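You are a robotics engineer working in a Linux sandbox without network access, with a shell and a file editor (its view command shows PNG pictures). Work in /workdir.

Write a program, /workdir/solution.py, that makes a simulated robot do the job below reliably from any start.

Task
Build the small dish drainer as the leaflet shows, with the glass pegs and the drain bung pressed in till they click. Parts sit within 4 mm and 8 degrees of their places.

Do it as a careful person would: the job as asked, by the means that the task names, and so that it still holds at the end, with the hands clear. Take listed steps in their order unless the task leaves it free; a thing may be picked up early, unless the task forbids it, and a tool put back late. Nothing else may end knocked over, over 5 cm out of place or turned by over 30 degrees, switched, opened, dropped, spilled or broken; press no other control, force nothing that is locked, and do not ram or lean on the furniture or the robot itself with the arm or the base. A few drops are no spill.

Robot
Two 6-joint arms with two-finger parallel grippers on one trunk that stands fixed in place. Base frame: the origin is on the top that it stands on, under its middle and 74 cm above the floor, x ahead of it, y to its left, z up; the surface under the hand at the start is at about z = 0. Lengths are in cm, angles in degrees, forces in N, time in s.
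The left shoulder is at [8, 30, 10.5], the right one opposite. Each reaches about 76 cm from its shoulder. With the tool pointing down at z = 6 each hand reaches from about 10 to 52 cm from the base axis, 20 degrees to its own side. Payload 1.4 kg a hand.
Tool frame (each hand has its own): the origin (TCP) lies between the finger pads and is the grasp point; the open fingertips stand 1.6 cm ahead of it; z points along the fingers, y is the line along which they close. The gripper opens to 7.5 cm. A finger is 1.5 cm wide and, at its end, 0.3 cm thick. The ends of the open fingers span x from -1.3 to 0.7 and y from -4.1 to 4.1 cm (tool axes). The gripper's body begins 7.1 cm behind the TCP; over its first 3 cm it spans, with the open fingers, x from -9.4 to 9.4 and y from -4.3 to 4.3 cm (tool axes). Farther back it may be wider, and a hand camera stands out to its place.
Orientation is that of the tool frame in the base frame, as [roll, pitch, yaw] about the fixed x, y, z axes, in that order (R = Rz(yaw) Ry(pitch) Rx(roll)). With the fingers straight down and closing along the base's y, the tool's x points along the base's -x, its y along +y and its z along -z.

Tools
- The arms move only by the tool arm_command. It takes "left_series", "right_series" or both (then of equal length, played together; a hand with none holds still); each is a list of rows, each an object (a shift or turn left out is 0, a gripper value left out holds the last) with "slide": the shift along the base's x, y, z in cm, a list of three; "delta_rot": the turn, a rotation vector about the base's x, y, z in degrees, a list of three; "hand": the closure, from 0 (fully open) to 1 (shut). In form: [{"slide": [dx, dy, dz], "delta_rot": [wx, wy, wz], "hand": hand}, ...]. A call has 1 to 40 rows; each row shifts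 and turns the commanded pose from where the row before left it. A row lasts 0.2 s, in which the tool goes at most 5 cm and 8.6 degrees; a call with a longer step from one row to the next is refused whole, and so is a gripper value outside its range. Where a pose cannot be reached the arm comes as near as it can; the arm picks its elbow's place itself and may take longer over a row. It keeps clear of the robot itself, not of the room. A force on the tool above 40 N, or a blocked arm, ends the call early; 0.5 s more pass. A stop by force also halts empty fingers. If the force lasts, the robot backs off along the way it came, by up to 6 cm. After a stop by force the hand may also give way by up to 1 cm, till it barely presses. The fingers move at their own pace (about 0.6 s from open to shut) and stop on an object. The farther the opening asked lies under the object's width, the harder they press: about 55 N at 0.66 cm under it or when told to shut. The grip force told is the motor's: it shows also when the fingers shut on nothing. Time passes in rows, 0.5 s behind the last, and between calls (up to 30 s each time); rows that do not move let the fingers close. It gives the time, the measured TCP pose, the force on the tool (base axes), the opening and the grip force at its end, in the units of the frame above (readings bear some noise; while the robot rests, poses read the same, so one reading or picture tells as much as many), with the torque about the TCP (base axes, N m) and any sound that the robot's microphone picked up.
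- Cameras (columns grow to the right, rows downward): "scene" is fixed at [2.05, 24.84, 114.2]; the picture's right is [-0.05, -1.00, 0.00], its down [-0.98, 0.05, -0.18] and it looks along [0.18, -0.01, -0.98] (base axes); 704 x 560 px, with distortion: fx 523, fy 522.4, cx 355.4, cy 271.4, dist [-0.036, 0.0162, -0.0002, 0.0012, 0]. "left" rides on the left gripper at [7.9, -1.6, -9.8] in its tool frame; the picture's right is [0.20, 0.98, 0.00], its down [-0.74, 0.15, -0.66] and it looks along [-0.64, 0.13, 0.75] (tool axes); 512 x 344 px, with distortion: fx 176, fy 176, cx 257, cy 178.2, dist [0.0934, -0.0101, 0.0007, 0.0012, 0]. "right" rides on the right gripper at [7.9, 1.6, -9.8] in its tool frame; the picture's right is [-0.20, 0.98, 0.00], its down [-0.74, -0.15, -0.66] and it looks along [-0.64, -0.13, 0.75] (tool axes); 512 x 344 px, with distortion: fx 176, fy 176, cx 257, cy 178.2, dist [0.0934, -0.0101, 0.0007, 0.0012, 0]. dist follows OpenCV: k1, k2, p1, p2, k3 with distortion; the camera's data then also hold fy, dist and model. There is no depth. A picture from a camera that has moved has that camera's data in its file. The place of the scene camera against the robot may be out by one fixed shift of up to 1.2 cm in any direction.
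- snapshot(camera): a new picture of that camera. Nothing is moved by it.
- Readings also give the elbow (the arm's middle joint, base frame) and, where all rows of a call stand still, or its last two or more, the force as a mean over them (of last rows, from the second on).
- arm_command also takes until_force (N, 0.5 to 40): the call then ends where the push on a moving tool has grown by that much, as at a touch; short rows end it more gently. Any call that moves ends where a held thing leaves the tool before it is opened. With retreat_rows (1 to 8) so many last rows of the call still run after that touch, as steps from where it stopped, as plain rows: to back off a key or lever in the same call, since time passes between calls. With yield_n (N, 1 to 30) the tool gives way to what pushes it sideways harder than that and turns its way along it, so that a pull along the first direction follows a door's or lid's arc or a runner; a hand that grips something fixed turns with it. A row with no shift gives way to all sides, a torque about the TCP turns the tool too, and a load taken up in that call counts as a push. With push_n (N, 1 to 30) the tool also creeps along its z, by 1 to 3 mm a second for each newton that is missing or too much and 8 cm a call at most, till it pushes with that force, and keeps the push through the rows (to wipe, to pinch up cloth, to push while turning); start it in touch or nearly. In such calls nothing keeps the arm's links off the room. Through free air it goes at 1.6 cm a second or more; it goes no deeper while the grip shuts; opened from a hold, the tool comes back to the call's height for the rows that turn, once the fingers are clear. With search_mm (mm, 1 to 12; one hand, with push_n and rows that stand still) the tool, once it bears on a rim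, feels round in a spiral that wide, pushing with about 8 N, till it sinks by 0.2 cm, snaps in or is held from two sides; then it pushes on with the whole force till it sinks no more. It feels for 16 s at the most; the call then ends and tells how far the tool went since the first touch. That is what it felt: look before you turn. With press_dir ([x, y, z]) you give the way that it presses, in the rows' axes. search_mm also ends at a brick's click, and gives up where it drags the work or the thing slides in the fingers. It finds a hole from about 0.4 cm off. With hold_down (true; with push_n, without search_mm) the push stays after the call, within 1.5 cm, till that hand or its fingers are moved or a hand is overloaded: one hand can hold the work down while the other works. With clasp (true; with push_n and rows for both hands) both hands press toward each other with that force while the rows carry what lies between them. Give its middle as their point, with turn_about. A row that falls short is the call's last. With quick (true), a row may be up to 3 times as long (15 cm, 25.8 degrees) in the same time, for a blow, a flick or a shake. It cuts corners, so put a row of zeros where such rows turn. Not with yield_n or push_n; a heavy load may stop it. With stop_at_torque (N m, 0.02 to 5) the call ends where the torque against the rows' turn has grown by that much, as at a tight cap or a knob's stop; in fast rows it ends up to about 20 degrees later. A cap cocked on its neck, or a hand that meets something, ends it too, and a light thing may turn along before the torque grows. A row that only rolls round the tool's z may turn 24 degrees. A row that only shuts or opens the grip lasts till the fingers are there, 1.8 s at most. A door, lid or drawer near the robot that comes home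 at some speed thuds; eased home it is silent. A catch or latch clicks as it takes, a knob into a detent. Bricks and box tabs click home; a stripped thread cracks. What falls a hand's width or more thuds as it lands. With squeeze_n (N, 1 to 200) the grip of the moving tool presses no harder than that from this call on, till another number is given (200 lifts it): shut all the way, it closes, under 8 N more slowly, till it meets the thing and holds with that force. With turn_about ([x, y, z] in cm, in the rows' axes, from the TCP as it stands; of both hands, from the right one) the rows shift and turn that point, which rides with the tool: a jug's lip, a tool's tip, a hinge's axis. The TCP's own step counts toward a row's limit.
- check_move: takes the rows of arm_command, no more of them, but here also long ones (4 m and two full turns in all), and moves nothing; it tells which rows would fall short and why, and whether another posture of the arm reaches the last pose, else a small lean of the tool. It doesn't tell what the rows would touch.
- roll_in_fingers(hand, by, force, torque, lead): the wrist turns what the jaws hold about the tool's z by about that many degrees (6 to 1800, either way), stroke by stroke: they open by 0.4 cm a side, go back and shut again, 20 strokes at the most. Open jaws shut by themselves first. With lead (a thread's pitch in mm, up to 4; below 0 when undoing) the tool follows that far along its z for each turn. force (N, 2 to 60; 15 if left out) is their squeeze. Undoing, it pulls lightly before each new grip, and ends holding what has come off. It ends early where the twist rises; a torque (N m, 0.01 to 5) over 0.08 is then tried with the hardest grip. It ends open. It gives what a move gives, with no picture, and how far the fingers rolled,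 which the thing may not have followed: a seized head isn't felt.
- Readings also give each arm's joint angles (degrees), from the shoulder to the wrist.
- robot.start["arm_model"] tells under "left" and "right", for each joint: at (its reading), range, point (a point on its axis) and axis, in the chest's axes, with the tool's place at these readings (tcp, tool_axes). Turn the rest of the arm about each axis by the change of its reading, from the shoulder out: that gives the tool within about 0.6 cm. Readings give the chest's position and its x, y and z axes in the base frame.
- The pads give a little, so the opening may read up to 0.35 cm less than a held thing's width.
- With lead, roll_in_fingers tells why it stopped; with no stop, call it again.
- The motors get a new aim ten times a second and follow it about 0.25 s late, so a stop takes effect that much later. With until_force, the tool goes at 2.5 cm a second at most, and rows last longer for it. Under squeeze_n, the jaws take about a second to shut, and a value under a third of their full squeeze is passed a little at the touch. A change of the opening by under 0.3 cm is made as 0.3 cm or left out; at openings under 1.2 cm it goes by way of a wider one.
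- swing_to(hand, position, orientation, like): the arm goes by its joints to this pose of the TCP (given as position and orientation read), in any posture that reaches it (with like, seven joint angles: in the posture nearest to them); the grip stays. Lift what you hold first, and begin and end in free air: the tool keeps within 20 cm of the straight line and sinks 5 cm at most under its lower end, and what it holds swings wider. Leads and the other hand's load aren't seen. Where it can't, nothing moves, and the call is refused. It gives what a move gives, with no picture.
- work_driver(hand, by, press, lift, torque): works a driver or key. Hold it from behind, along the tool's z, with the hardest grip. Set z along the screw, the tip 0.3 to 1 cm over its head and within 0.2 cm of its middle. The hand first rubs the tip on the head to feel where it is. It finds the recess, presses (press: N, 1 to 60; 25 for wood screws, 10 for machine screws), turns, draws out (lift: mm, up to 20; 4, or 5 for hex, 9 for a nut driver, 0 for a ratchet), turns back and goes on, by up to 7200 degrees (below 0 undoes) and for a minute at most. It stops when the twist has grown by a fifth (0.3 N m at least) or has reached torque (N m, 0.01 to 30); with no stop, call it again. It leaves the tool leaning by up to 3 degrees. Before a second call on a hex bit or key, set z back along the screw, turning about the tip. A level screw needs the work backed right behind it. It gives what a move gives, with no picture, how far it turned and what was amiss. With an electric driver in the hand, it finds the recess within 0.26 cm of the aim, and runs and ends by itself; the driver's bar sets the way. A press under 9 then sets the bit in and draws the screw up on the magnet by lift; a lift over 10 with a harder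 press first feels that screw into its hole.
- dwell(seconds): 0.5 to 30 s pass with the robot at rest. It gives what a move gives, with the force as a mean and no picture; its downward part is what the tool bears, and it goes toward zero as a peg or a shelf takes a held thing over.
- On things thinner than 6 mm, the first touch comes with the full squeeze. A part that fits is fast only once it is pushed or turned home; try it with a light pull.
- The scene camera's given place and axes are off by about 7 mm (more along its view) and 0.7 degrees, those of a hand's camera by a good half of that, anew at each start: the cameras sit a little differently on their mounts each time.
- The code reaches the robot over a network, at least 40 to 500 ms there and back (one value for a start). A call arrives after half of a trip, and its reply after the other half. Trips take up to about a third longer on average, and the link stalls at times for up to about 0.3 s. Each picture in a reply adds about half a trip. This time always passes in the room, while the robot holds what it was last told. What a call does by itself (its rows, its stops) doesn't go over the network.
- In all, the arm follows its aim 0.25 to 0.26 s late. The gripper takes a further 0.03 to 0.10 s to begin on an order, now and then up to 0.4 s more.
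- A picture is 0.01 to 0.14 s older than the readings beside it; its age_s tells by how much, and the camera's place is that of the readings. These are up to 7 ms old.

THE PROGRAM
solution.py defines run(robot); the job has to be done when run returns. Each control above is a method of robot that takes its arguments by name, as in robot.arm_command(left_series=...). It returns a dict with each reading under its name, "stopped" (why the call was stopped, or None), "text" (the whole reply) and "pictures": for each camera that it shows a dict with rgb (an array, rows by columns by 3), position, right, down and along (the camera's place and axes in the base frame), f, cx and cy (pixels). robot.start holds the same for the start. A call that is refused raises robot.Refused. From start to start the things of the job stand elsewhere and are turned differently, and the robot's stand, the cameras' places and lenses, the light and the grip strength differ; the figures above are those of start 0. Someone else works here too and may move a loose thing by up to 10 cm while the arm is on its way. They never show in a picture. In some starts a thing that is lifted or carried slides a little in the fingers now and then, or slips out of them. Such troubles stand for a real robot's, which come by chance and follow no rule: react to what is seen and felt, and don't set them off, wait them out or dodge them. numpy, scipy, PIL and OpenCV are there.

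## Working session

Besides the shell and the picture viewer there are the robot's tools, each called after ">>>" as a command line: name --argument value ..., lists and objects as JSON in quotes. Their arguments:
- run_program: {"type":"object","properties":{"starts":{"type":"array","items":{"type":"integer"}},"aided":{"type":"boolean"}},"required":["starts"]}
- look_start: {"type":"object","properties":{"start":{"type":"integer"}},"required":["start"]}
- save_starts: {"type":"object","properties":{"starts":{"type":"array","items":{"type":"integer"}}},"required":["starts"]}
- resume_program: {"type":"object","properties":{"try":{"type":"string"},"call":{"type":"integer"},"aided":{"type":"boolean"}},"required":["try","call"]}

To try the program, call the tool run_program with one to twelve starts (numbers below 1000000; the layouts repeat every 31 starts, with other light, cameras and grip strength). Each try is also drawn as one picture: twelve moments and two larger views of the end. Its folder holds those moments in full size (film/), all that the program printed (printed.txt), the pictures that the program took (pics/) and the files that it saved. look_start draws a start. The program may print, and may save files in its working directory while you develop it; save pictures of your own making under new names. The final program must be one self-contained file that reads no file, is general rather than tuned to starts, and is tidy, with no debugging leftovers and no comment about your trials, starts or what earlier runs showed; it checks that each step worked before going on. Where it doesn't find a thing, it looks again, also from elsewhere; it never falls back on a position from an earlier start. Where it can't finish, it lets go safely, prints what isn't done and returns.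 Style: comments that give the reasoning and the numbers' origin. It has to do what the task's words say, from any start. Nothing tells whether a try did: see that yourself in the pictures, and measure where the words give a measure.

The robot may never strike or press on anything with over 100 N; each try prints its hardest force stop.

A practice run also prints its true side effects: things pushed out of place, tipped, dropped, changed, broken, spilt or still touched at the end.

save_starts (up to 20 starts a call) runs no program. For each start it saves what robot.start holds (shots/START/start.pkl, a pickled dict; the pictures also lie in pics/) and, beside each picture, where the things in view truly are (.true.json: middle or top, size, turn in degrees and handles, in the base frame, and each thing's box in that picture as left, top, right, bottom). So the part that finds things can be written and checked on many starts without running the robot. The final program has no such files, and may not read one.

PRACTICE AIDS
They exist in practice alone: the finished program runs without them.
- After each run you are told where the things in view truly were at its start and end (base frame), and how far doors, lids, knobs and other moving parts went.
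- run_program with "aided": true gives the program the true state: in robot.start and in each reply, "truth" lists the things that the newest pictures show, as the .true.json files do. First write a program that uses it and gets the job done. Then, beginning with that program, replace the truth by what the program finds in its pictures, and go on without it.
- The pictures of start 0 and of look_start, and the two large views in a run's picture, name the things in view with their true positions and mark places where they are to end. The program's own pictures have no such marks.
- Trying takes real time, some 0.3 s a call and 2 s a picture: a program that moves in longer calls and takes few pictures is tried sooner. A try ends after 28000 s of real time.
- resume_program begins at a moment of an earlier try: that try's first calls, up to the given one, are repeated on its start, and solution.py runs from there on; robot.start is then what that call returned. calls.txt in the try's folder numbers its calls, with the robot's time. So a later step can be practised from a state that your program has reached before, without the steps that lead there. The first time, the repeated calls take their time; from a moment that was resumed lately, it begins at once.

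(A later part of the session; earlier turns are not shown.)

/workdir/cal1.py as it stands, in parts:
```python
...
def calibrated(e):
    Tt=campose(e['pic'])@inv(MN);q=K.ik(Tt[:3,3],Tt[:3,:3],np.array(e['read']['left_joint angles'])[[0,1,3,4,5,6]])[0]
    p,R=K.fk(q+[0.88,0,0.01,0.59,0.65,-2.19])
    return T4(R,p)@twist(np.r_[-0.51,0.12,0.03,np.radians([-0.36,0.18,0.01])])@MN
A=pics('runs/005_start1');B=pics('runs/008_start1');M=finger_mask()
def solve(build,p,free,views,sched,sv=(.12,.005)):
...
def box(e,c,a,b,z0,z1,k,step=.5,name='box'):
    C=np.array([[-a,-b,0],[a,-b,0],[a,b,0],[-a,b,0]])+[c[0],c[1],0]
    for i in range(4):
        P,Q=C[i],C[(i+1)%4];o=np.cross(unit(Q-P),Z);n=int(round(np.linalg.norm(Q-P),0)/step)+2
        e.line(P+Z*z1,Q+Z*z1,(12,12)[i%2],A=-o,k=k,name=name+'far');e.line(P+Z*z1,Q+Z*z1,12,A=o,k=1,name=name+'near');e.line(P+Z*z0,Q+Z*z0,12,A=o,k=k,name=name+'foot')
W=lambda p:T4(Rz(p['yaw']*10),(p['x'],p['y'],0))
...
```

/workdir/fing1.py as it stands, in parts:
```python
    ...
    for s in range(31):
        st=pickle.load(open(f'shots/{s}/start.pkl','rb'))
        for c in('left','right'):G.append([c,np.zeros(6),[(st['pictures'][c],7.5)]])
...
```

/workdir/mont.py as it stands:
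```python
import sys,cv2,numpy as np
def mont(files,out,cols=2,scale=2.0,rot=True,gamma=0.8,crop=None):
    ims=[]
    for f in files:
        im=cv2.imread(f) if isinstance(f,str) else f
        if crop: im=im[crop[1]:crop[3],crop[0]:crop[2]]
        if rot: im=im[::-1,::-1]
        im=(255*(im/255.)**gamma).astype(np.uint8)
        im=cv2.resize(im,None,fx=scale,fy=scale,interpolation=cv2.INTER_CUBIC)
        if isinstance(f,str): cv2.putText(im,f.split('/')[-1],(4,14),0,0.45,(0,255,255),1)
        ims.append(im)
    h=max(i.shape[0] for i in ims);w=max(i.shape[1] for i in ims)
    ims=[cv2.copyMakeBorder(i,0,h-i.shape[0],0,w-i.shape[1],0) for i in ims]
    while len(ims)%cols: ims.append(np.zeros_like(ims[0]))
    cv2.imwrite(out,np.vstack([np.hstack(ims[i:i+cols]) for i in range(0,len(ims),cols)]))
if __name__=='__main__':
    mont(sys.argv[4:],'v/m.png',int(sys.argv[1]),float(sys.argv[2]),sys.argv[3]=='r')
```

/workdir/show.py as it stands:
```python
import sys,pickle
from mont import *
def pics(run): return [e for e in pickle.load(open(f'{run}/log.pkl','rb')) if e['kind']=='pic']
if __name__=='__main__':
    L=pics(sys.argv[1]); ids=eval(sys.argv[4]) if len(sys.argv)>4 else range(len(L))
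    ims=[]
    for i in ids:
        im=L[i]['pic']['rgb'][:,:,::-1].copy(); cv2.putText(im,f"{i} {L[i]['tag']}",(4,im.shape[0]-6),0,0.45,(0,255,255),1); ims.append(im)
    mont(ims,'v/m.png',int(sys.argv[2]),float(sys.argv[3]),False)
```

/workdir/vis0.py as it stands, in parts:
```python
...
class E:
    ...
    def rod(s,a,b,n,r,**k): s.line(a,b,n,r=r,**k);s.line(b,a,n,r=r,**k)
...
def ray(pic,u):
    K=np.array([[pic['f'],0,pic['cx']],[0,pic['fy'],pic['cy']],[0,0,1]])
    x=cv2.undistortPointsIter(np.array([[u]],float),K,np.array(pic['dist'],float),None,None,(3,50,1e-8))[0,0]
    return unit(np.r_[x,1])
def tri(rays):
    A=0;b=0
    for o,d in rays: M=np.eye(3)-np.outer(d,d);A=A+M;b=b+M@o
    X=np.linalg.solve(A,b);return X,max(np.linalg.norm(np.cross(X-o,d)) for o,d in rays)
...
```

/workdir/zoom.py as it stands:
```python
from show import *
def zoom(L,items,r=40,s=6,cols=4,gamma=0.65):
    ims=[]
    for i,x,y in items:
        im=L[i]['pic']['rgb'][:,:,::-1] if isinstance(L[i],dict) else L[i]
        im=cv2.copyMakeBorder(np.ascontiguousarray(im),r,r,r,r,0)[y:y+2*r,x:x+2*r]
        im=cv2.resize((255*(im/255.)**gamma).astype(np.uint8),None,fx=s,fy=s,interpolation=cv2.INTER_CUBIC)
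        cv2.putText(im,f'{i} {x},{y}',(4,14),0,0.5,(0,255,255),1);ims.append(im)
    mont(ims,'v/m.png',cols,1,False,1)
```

```bash
cd /workdir && cat solution.py | sed -n '60,100p'; ls runs; cat runs/008_start1/printed.txt | head -40; ls v
```

```text
        r=s.r.snapshot(camera=c or s.side)
        s.log.append(dict(kind='pic',tag=tag,cam=c or s.side,pic=r['pictures'][c or s.side],truth=r.get('truth'),read={k:v for k,v in s.last.items() if k not in('pictures','truth')}))
        return r
    def save(s): pickle.dump(s.log,open('log.pkl','wb'))
def run(robot):
    d=Dev(robot);e=Dev(robot,'right');e.log=d.log
    def v(p,yaw,pitch=0,tilt=0,a=d,snap=True):
        h=np.degrees(np.arctan2(p[1]-(30 if a is d else -30),p[0]-6))
        R=Rz(h)@Ry(-tilt)@Rz(-h)@down(yaw,pitch)
        if a.go(p,R):
            a.cmd([{}]*2)
            if snap:a.snap(tag=str((p,yaw,pitch,tilt)))
    v([25,30,15],0)
    v([20,52,15],80);v([20,56,15],90,0,8);v([26,60,15],90,0,14);v([16,62,14],90,0,8);v([13,62,15],20,0,10);v([20,63,14],0,0,8);v([28,63,14],0,0,15);v([14,56,16],45,0,5)
    v([10,56,22],80,30,10)
    for h in(0,.25,.5,.7,.85,1,0):
        d.cmd([{'hand':h}]*6);d.snap(tag=f'hand{h}')
    v([26,30,18],0,10,snap=False)
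    v([34,12,15],-60,0,12);v([35,5,14],-50,0,15);v([30,3,14],0,0,10);v([26,-3,15],-50,0,15);v([24,-5,15],0,0,15);v([20,-2,15],-70,0,10);v([20,4,12],0);v([20,6,12],-90)
    v([26,16,15],0,0,snap=False)
    v([32,-25,20],40,20,a=e,snap=False);v([28,-16,20],90,30,a=e);v([24,-12,17],90,0,5,a=e);v([30,-8,17],70,0,12,a=e);v([20,-8,17],60,0,5,a=e)
    v([24,-14,18],90,25,a=e,snap=False)
    for y in(0,-45,-90,45,90):
        v([26,14,15],y,snap=False);e.snap(tag=f'L{y}')
    d.save()
002_start1
004_start0
005_start1
006_start1
007_start1
008_start1
t 1.9 cmd [25. 30. 15.] got [25.26, 29.8, 14.89] [-179.6, 0.3, -179.7] F [0.6, -0.7, 1.2] open 7.5 None []
t 3.2 cmd [25. 30. 15.] got [25.21, 29.79, 14.89] [-179.6, 0.2, -179.7] F [1.9, -0.1, 0.8] open 7.5 None []
t 7.1 cmd [20. 52. 15.] got [19.72, 51.85, 14.97] [179.7, 0.1, -100.9] F [-0.7, -1.6, -1.3] open 7.5 None []
t 8.4 cmd [20. 52. 15.] got [19.78, 51.87, 14.99] [179.7, 0.2, -100.3] F [-1.4, -1.3, -0.5] open 7.5 None []
t 10.2 cmd [20. 56. 15.] got [19.52, 55.58, 14.95] [-177.1, 6.3, -90.6] F [-0.2, -0.3, -0.8] open 7.5 None []
t 11.5 cmd [20. 56. 15.] got [19.65, 55.83, 14.96] [-176.7, 6.8, -90.2] F [-1.0, -1.9, -1.6] open 7.5 None []
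t 13.6 cmd [26. 60. 15.] got [25.59, 59.78, 15.0] [-172.8, 11.4, -89.8] F [-0.8, -1.8, -1.0] open 7.5 None []
t 14.8 cmd [26. 60. 15.] got [25.69, 59.93, 15.03] [-172.5, 11.7, -89.5] F [-0.1, -0.2, 0.4] open 7.5 None []
t 17.1 cmd [16. 62. 14.] got [16.13, 62.26, 14.05] [-176.8, 8.4, -88.6] F [-0.2, -1.1, 0.6] open 7.5 None []
t 18.4 cmd [16. 62. 14.] got [16.05, 62.19, 13.91] [-177.1, 8.0, -89.6] F [-0.7, -2.4, -0.6] open 7.5 None []
t 22.0 cmd [13. 62. 15.] got [12.95, 61.65, 14.79] [172.4, 5.3, -158.8] F [0.0, 2.2, 1.3] open 7.5 None []
t 23.3 cmd [13. 62. 15.] got [13.01, 61.75, 14.8] [172.2, 5.2, -159.9] F [1.0, 2.1, 1.3] open 7.5 None []
t 25.4 cmd [20. 63. 14.] got [20.06, 62.9, 13.94] [172.3, 3.6, -178.9] F [-0.8, -2.3, -1.6] open 7.5 None []
t 26.7 cmd [20. 63. 14.] got [20.1, 62.91, 13.91] [172.4, 3.4, -179.8] F [-1.2, -1.8, -1.6] open 7.5 None []
t 28.7 cmd [28. 63. 14.] got [27.87, 62.74, 14.15] [168.2, 8.1, 178.3] F [-2.6, -1.7, -1.1] open 7.5 None []
t 30.0 cmd [28. 63. 14.] got [27.94, 62.81, 14.19] [168.0, 8.2, 178.8] F [-2.3, -2.3, -1.4] open 7.5 None []
t 32.9 cmd [14. 56. 16.] got [13.89, 56.41, 15.94] [177.0, 4.6, -136.0] F [1.7, 3.1, 1.3] open 7.5 None []
t 34.2 cmd [14. 56. 16.] got [13.92, 56.25, 15.92] [177.4, 4.6, -135.5] F [1.3, 1.9, 0.9] open 7.5 None []
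t 37.0 cmd [10. 56. 22.] got [9.87, 55.52, 21.88] [179.0, 38.8, -101.5] F [0.2, 1.0, 2.6] open 7.5 None []
t 38.3 cmd [10. 56. 22.] got [9.91, 55.69, 21.95] [179.6, 39.3, -100.5] F [0.5, 1.4, 0.7] open 7.5 None []
t 41.0 cmd [10. 56. 22.] got [9.91, 55.69, 21.94] [179.6, 39.3, -100.5] F [-0.2, 0.7, 1.4] open 7.5 None []
t 43.9 cmd [10. 56. 22.] got [9.93, 55.73, 21.92] [179.6, 39.4, -100.5] F [0.3, 1.1, 2.0] open 5.6 None []
t 46.7 cmd [10. 56. 22.] got [9.92, 55.71, 21.97] [179.6, 39.5, -100.5] F [0.0, 1.1, 0.7] open 3.8 None []
t 49.4 cmd [10. 56. 22.] got [9.93, 55.68, 21.93] [179.6, 39.6, -100.6] F [-0.9, 1.5, 0.9] open 2.3 None []
t 52.3 cmd [10. 56. 22.] got [9.91, 55.68, 21.9] [179.5, 39.6, -100.5] F [0.6, 1.0, 1.8] open 1.1 None []
t 55.1 cmd [10. 56. 22.] got [9.87, 55.83, 21.96] [179.6, 39.6, -100.3] F [1.4, -0.4, -2.1] open 0.0 None []
t 58.2 cmd [10. 56. 22.] got [9.84, 55.73, 21.91] [179.7, 39.6, -100.2] F [0.1, -1.0, -0.6] open 7.5 None []
t 62.2 cmd [26. 30. 18.] got [26.04, 29.97, 18.02] [179.7, 10.7, -179.4] F [-1.0, 0.2, -1.3] open 7.5 None []
t 63.5 cmd [26. 30. 18.] got [25.97, 29.9, 18.04] [179.9, 10.5, -179.5] F [-1.0, 0.1, -2.4] open 7.5 None []
t 66.4 cmd [34. 12. 15.] got [33.76, 12.02, 14.93] [174.8, 10.7, 119.9] F [-2.6, 0.6, -1.0] open 7.5 None []
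t 67.7 cmd [34. 12. 15.] got [33.85, 11.87, 14.95] [174.7, 10.8, 119.8] F [-2.1, 2.3, -1.6] open 7.5 None []
t 69.8 cmd [35.  5. 14.] got [34.72, 5.2, 14.11] [177.2, 14.4, 128.3] F [-2.0, 2.1, -1.3] open 7.5 None []
t 71.1 cmd [35.  5. 14.] got [34.68, 5.07, 14.11] [177.4, 14.5, 129.3] F [-1.6, 1.5, -0.6] open 7.5 None []
t 74.1 cmd [30.  3. 14.] got [30.31, 2.98, 13.83] [-172.8, 7.3, 178.9] F [2.2, -2.7, 0.5] open 7.5 None []
t 75.4 cmd [30.  3. 14.] got [30.21, 3.0, 13.81] [-172.7, 7.1, 180.0] F [2.1, -2.3, 1.0] open 7.5 None []
t 78.5 cmd [26. -3. 15.] got [25.71, -2.83, 15.05] [-177.1, 14.4, 131.7] F [-1.9, 2.0, -0.6] open 7.5 None []
t 79.8 cmd [26. -3. 15.] got [25.72, -2.85, 15.08] [-177.3, 14.5, 131.0] F [-1.3, 2.2, -1.4] open 7.5 None []
t 82.8 cmd [24. -5. 15.] got [24.03, -4.74, 14.77] [-167.5, 7.1, 179.3] F [1.6, -2.8, 0.5] open 7.5 None []
t 84.1 cmd [24. -5. 15.] got [24.06, -4.84, 14.78] [-167.3, 7.0, -179.7] F [1.8, -2.2, 2.0] open 7.5 None []
t 87.8 cmd [20. -2. 15.] got [19.91, -2.42, 14.83] [-179.8, 10.3, 111.4] F [1.5, -2.7, 1.2] open 7.5 None []
m.png
m0.png
m1.png
```

```bash
cd /workdir && python3 show.py runs/008_start1 3 1.2 "[2,3,4,5,6,7,8,9,10]"
```

```text
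(no output)
```

View /workdir/v/m.png

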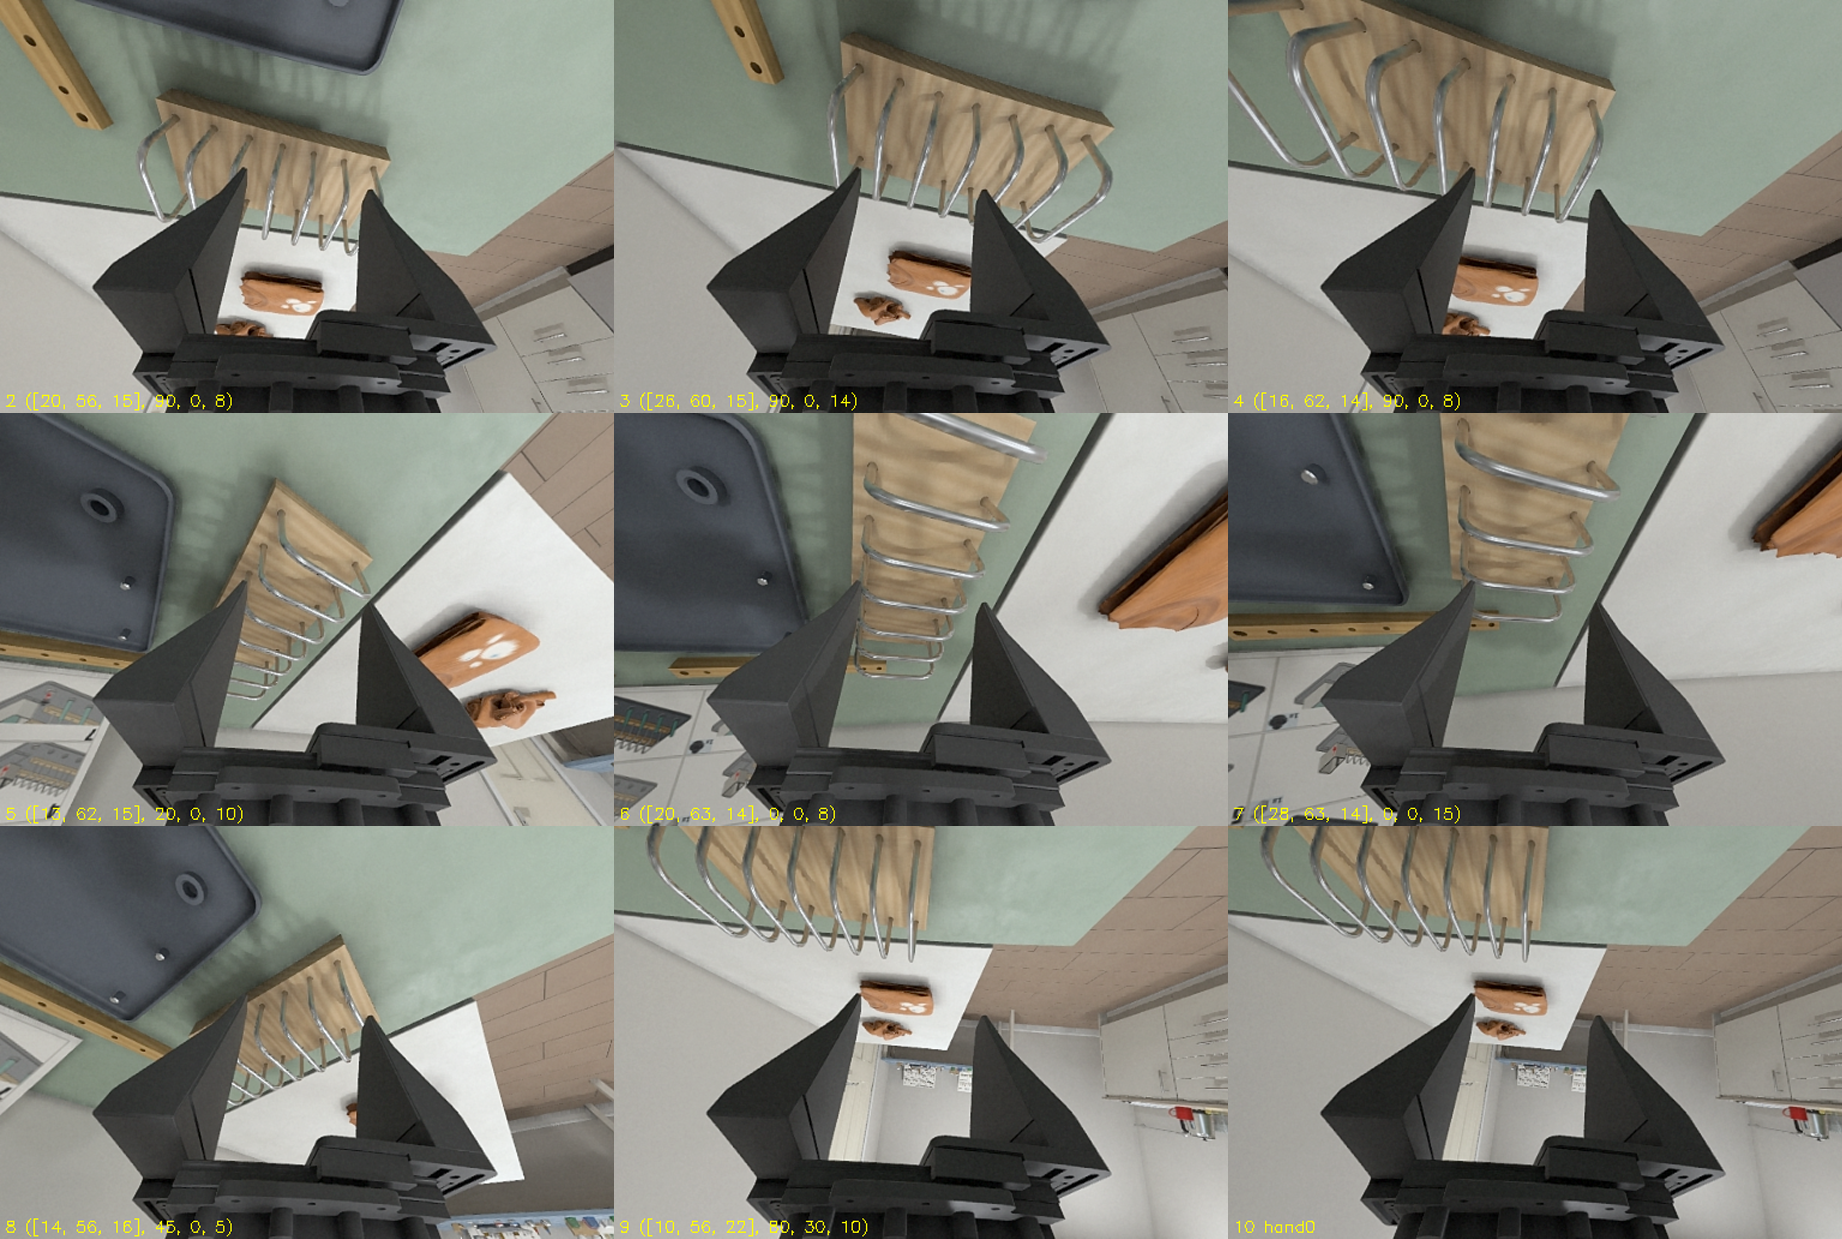

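```bash
cd /workdir && cat > /tmp/a.py <<'E'
import sys;sys.path.insert(0,'/workdir')
from mont import *
import pickle
ims=[]
for s in range(0,31):
    st=pickle.load(open(f'shots/{s}/start.pkl','rb'))
    im=st['pictures']['left']['rgb'][:190,40:470,::-1].copy();cv2.putText(im,str(s),(4,180),0,.7,(0,255,255),2);ims.append(im)
mont(ims,'v/m.png',5,.8,False,1)
E
python3 /tmp/a.py; python3 - <<'E'
import sys;sys.path.insert(0,'/workdir')
from show import *
L=pics('/workdir/runs/008_start1')
mont([L[i]['pic']['rgb'][:,:,::-1] for i in (29,30,31,32,33,25)],'/workdir/v/m0.png',3,1.1,True,.6)
E
```

```text
(no output)
```

View /workdir/v/m.png

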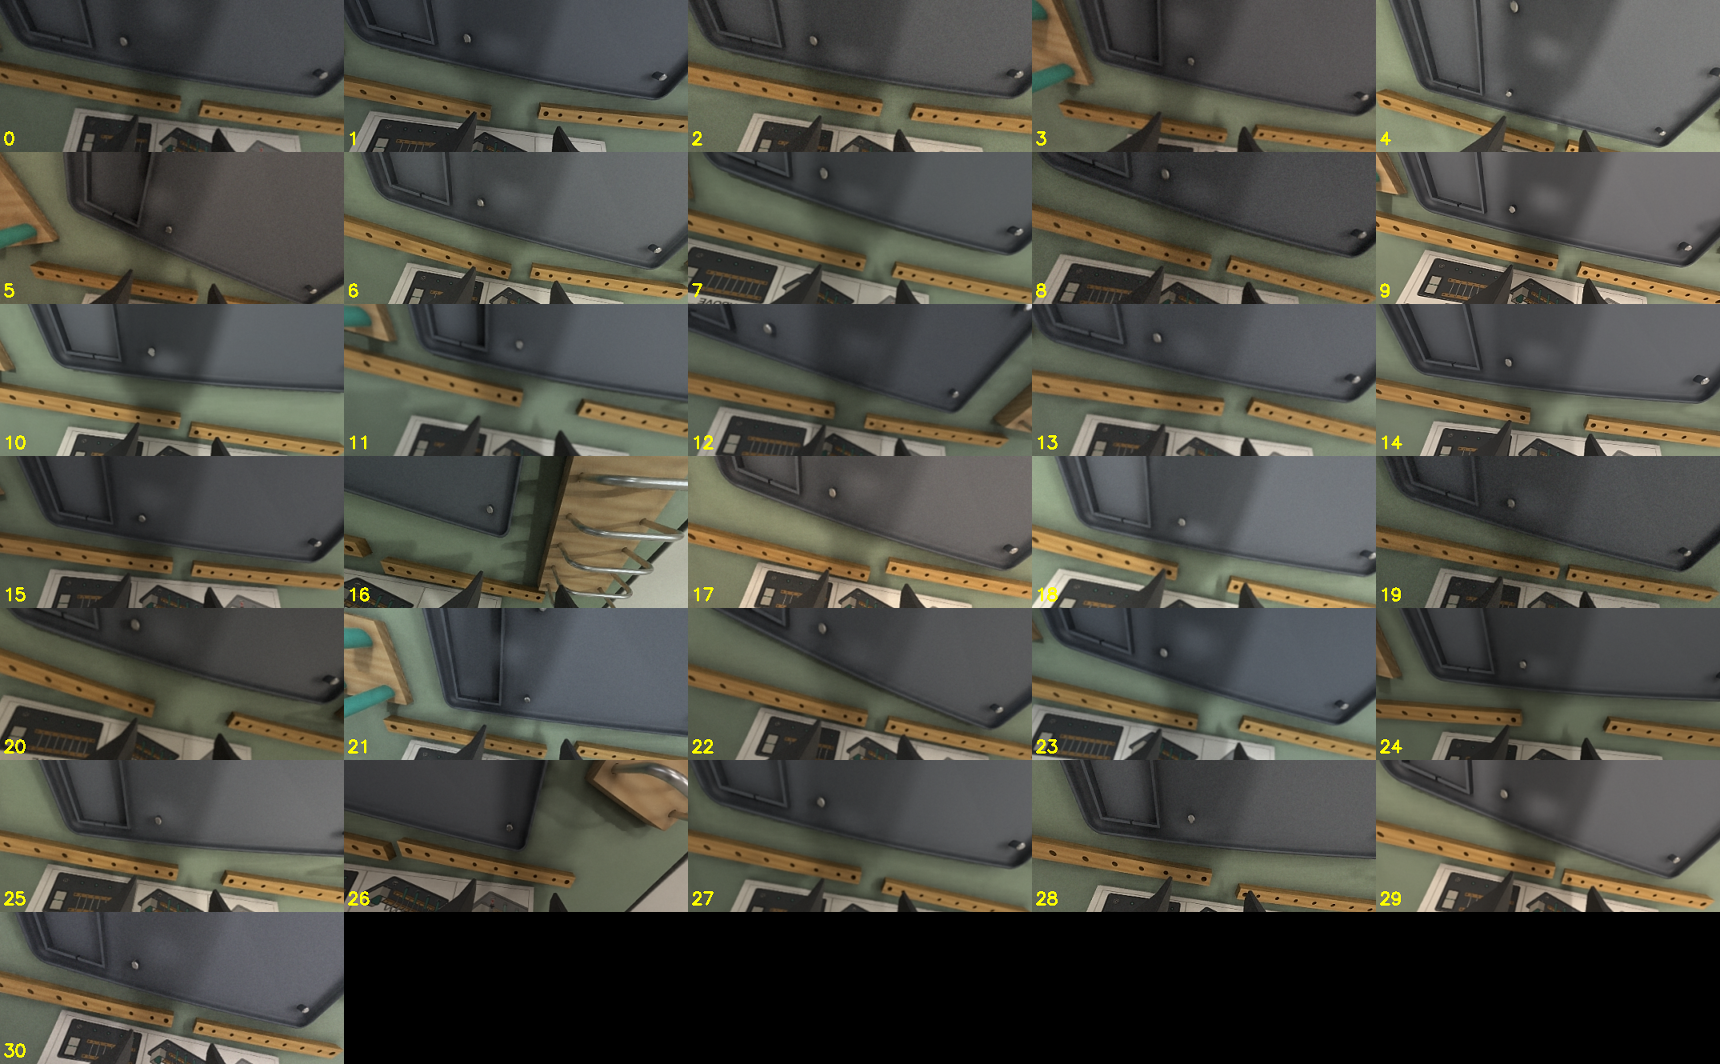

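View /workdir/v/m0.png

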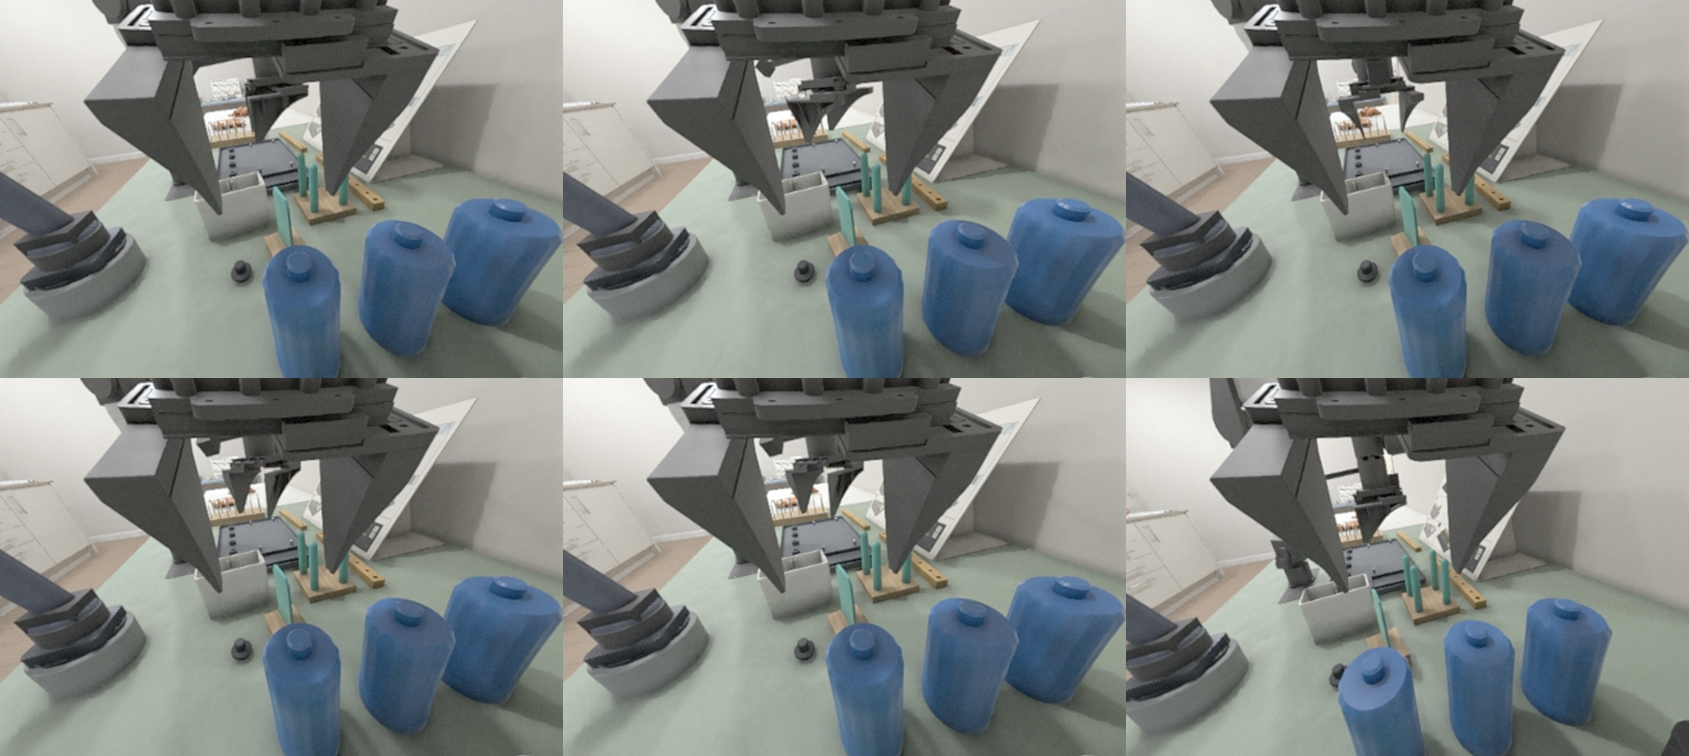

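```bash
cd /workdir && cat > /tmp/a.py <<'E'
import sys;sys.path.insert(0,'/workdir')
from cal1 import *
np.set_printoptions(precision=2,suppress=True)
def T(*o):
    X,r=tri([(calibrated(e)[:3,3],calibrated(e)[:3,:3]@ray(e['pic'],u)) for e,u in o]);print(X,round(r,2));return X
a=T((B[2],(131,83)),(B[3],(191,37.5)))
b=T((B[2],(325,133)),(B[3],(415,107)),(B[4],(322.5,77)),(B[5],(231,57)))
c=T((B[4],(292,160)),(B[5],(309,121)))
print(np.linalg.norm(a-b),np.linalg.norm(b-c),(a+c)/2)
import json
for t in B[3]['truth'] or []: print(t)
print([ (t['name'],t['centre'],t['yaw']) for t in json.load(open([f for f in __import__('glob').glob('shots/1/pics/*scene*.true.json')+__import__('glob').glob('shots/1/*scene*.true.json')][0])) if 'hoop' in t['name']])
from zoom import zoom
zoom(B,[(3,215,90),(3,390,150),(6,265,80),(4,80,70)],r=75,s=5,cols=2)
E
python3 /tmp/a.py; ls shots/1 shots/1/pics
```

```text
[33.89 56.82  3.28] 0.01
[10.57 59.12  2.76] 0.1
[11.16 68.28  5.82] 0.47
23.440943705250177 9.677397877467024 [22.53 62.55  4.55]
shots/1:
pics
start.pkl

shots/1/pics:
000_left.json
000_left.png
000_left.true.json
000_right.json
000_right.png
000_right.true.json
000_scene.json
000_scene.png
000_scene.true.jsonTraceback (most recent call last):
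  File "/tmp/a.py", line 12, in <module>
    print([ (t['name'],t['centre'],t['yaw']) for t in json.load(open([f for f in __import__('glob').glob('shots/1/pics/*scene*.true.json')+__import__('glob').glob('shots/1/*scene*.true.json')][0])) if 'hoop' in t['name']])
                                                                                                                                                                                                                   ~^^^^^^^^
TypeError: string indices must be integers, not 'str'
```

View /workdir/v/m.png

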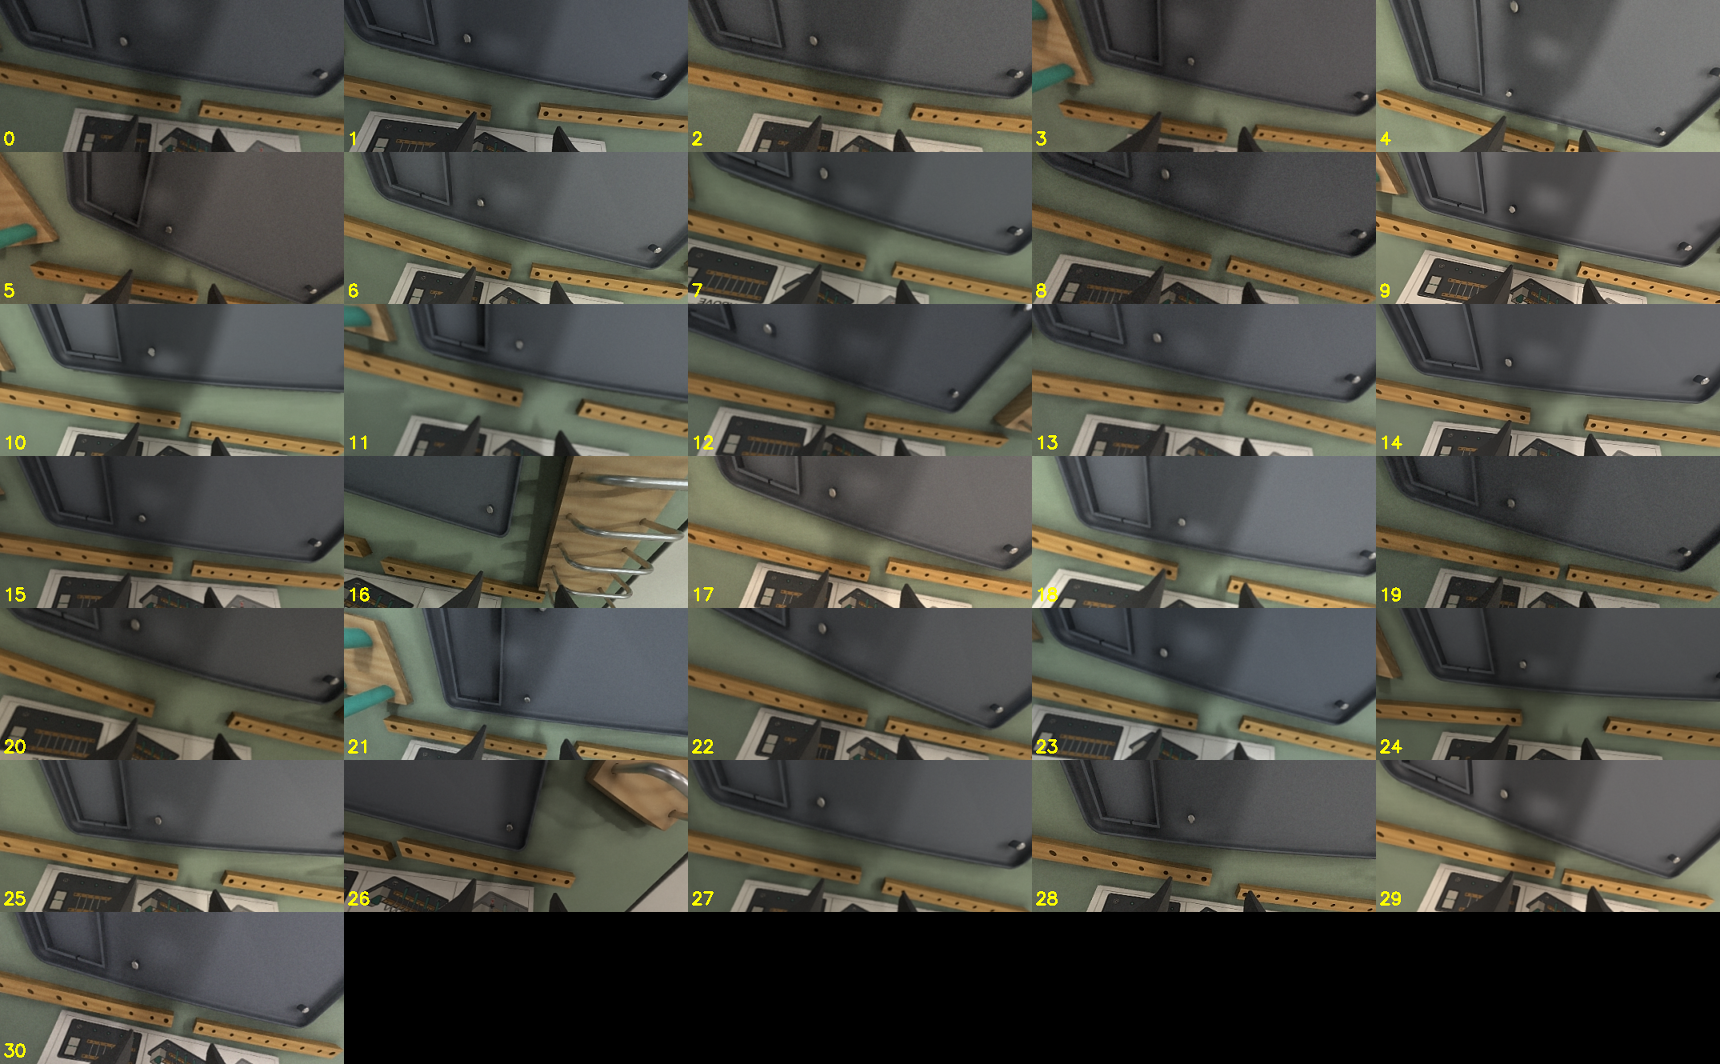

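```bash
cd /workdir && python3 -c "
import json;d=json.load(open('shots/1/pics/000_scene.true.json'));print(d.keys())
for k,v in d.items():
    if isinstance(v,list):
        for t in v: print(t['name'],t.get('centre'),t.get('size'),t.get('yaw'))
" | head -30; cat > /tmp/a.py <<'E'
import sys;sys.path.insert(0,'/workdir')
from cal1 import *
def holder(p):
    e=E();box(e,(0,0),p['a'],p['b'],0,p['h'],2)
    C=np.array([(p['y0'],p['h']+.3),(p['y1'],5),(p['y2'],6.5),(p['y3'],7.8),(p['y4'],8.5),(3.7,p['z5']),(3,p['z6']),(2,p['z7']),(1,p['z8']),(0,p['z9'])])
    C=np.vstack([C*[-1,1],C[-2::-1]])
    for i in range(7):
        for k,(a,b) in enumerate(zip(C,C[1:])):e.rod(((i-3)*p['pitch'],*a),((i-3)*p['pitch'],*b),2,.3,name='hoop%d'%min(k,17-k),k=-1 if min(k,17-k)<3 else -2)
    return e,W(p)
p=dict(x=22.8,y=63.4,yaw=-.55,a=11.8,b=5.7,h=3.0,pitch=3.4,y0=4.5,y1=4.5,y2=4.5,y3=4.5,y4=4.3,z5=9.1,z6=9.4,z7=9.5,z8=9.5,z9=9.5)
V=[B[i] for i in(2,3,4,5,6,7,8,9)]+[A[24]]
p,o=solve(holder,p,['x','y','yaw','a','b','h'],V,(6,6,4,4,3,3))
p,o=solve(holder,p,list(p),V,(3,3,3,2,2,2,2,2))
mont([o[i] for i in (1,2,3,4,5,7)],'v/m.png',3,1.3,False,1)
E
python3 /tmp/a.py
```

```text
dict_keys(['time_s', 'things'])
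drainer base [26.7, 31.4, 1.2] [40.0, 24.0, 2.3] -91.0
drainer rail [42.9, 47.7, 0.9] [27.4, 2.2, 1.8] -88.0
drainer rail [44.8, 12.3, 0.9] [27.4, 2.2, 1.8] -92.0
plate hoop [12.7, 63.9, 5.1] [0.6, 9.8, 9.4] -5.0
plate hoop [16.1, 63.6, 5.1] [0.6, 9.8, 9.4] -5.0
plate hoop [19.5, 63.3, 5.1] [0.6, 9.8, 9.4] -5.0
plate hoop [22.8, 63.0, 5.1] [0.6, 9.8, 9.4] -5.0
plate hoop [26.2, 62.8, 5.1] [0.6, 9.8, 9.4] -5.0
plate hoop [29.6, 62.5, 5.1] [0.6, 9.8, 9.4] -5.0
plate hoop [33.0, 62.2, 5.1] [0.6, 9.8, 9.4] -5.0
cutlery cup [19.4, 4.5, 4.3] [5.6, 11.0, 8.5] -87.0
cup divider [25.8, -5.5, 5.7] [4.9, 0.4, 10.5] -83.0
glass peg [32.9, 6.3, 5.6] [1.6, 1.6, 10.6] -90.0
glass peg [38.5, 6.3, 5.6] [1.6, 1.6, 10.6] -90.0
glass peg [32.9, 0.7, 5.6] [1.6, 1.6, 10.6] -90.0
glass peg [38.5, 0.7, 5.6] [1.6, 1.6, 10.6] -90.0
{'x': 22.972, 'y': 63.285, 'yaw': -0.544, 'a': 11.667, 'b': 5.768, 'h': 3.029, 'pitch': 3.4, 'y0': 4.5, 'y1': 4.5, 'y2': 4.5, 'y3': 4.5, 'y4': 4.3, 'z5': 9.1, 'z6': 9.4, 'z7': 9.5, 'z8': 9.5, 'z9': 9.5}
boxfar 196 -0.16 0.63 | boxnear 64 -0.24 0.27 | boxfoot 67 0.33 0.40 | hoop0 360 0.11 0.26 | hoop1 349 0.19 0.31 | hoop2 347 0.27 0.36 | hoop3 226 0.64 0.72 | hoop4 250 0.72 0.81 | hoop5 304 0.55 0.63 | hoop6 363 0.58 0.70 | hoop7 362 0.63 0.72 | hoop8 358 0.63 0.73
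{'x': 23.275, 'y': 63.756, 'yaw': -0.551, 'a': 12.056, 'b': 6.006, 'h': 2.832, 'pitch': 3.525, 'y0': 4.662, 'y1': 4.67, 'y2': 4.69, 'y3': 4.668, 'y4': 4.475, 'z5': 9.125, 'z6': 9.48, 'z7': 9.522, 'z8': 9.489, 'z9': 9.516}
boxfar 186 -0.08 0.50 | boxnear 65 -0.03 0.08 | boxfoot 63 -0.23 0.28 | hoop0 341 0.03 0.26 | hoop1 331 0.11 0.23 | hoop2 332 0.16 0.37 | hoop3 177 0.38 0.52 | hoop4 225 0.50 0.58 | hoop5 282 0.35 0.49 | hoop6 342 0.46 0.52 | hoop7 346 0.46 0.51 | hoop8 340 0.50 0.54
```

View /workdir/v/m.png

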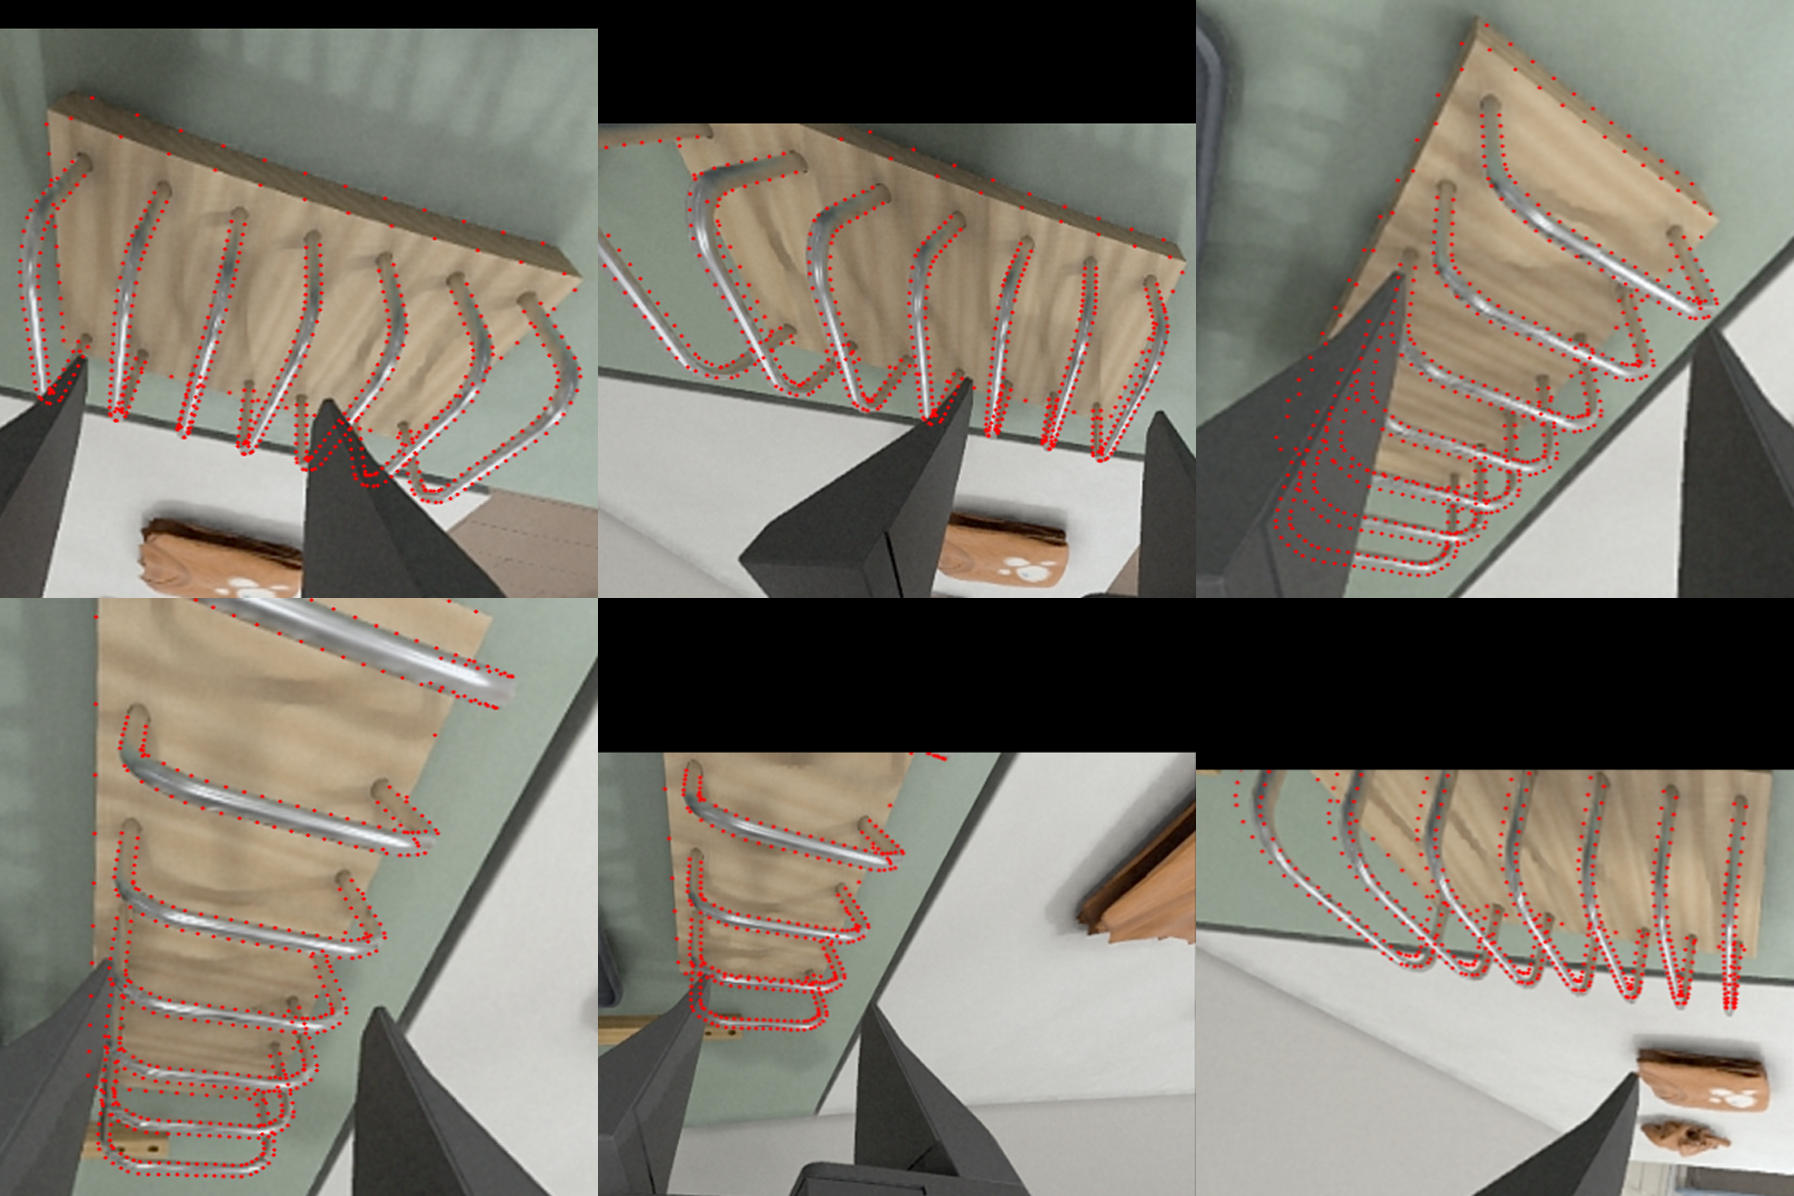

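```bash
cd /workdir
cat > /tmp/a.py <<'E'
import sys;sys.path.insert(0,'/workdir')
from cal1 import *
S=(6,6,4,4,3,3,2,2,2,2);o=[]
for a,b in((3.5,1.5),):
    p=dict(x=25.8,y=-5.5,yaw=-8.3,a=a,b=b,h=3.,c=.7)
    p,m=solve(divider,p,['a','b','h','x','y','yaw'],[B[i] for i in(18,21,20,22,23)]+[A[i] for i in(32,33,34)],S,sv=(.06,.003));o+=m[:5]
p={'x':19.4,'y':4.5,'yaw':-8.7,'a':2.8,'b':5.5,'w':.25,'in':0}
o+=solve(cup,p,list(p),[B[i] for i in(23,24,21,22)],S,sv=(.06,.003))[1][:3]
mont(o,'v/m.png',4,1,False,1)
E
python3 /tmp/a.py
```

```text
{'x': 25.76, 'y': -6.0, 'yaw': -8.322, 'a': 3.078, 'b': 1.617, 'h': 2.142, 'c': 0.7}
boxfar 95 -0.05 0.84 | boxnear 107 -0.13 0.31 | boxfoot 92 0.32 0.41 | plate 193 -0.33 0.62
{'x': 18.987, 'y': 4.395, 'yaw': -8.704, 'a': 2.83, 'b': 5.304, 'w': 0.266, 'in': 0.182}
O 90 -0.02 0.16 | I 118 0.01 0.27 | foot 34 0.10 0.19
```

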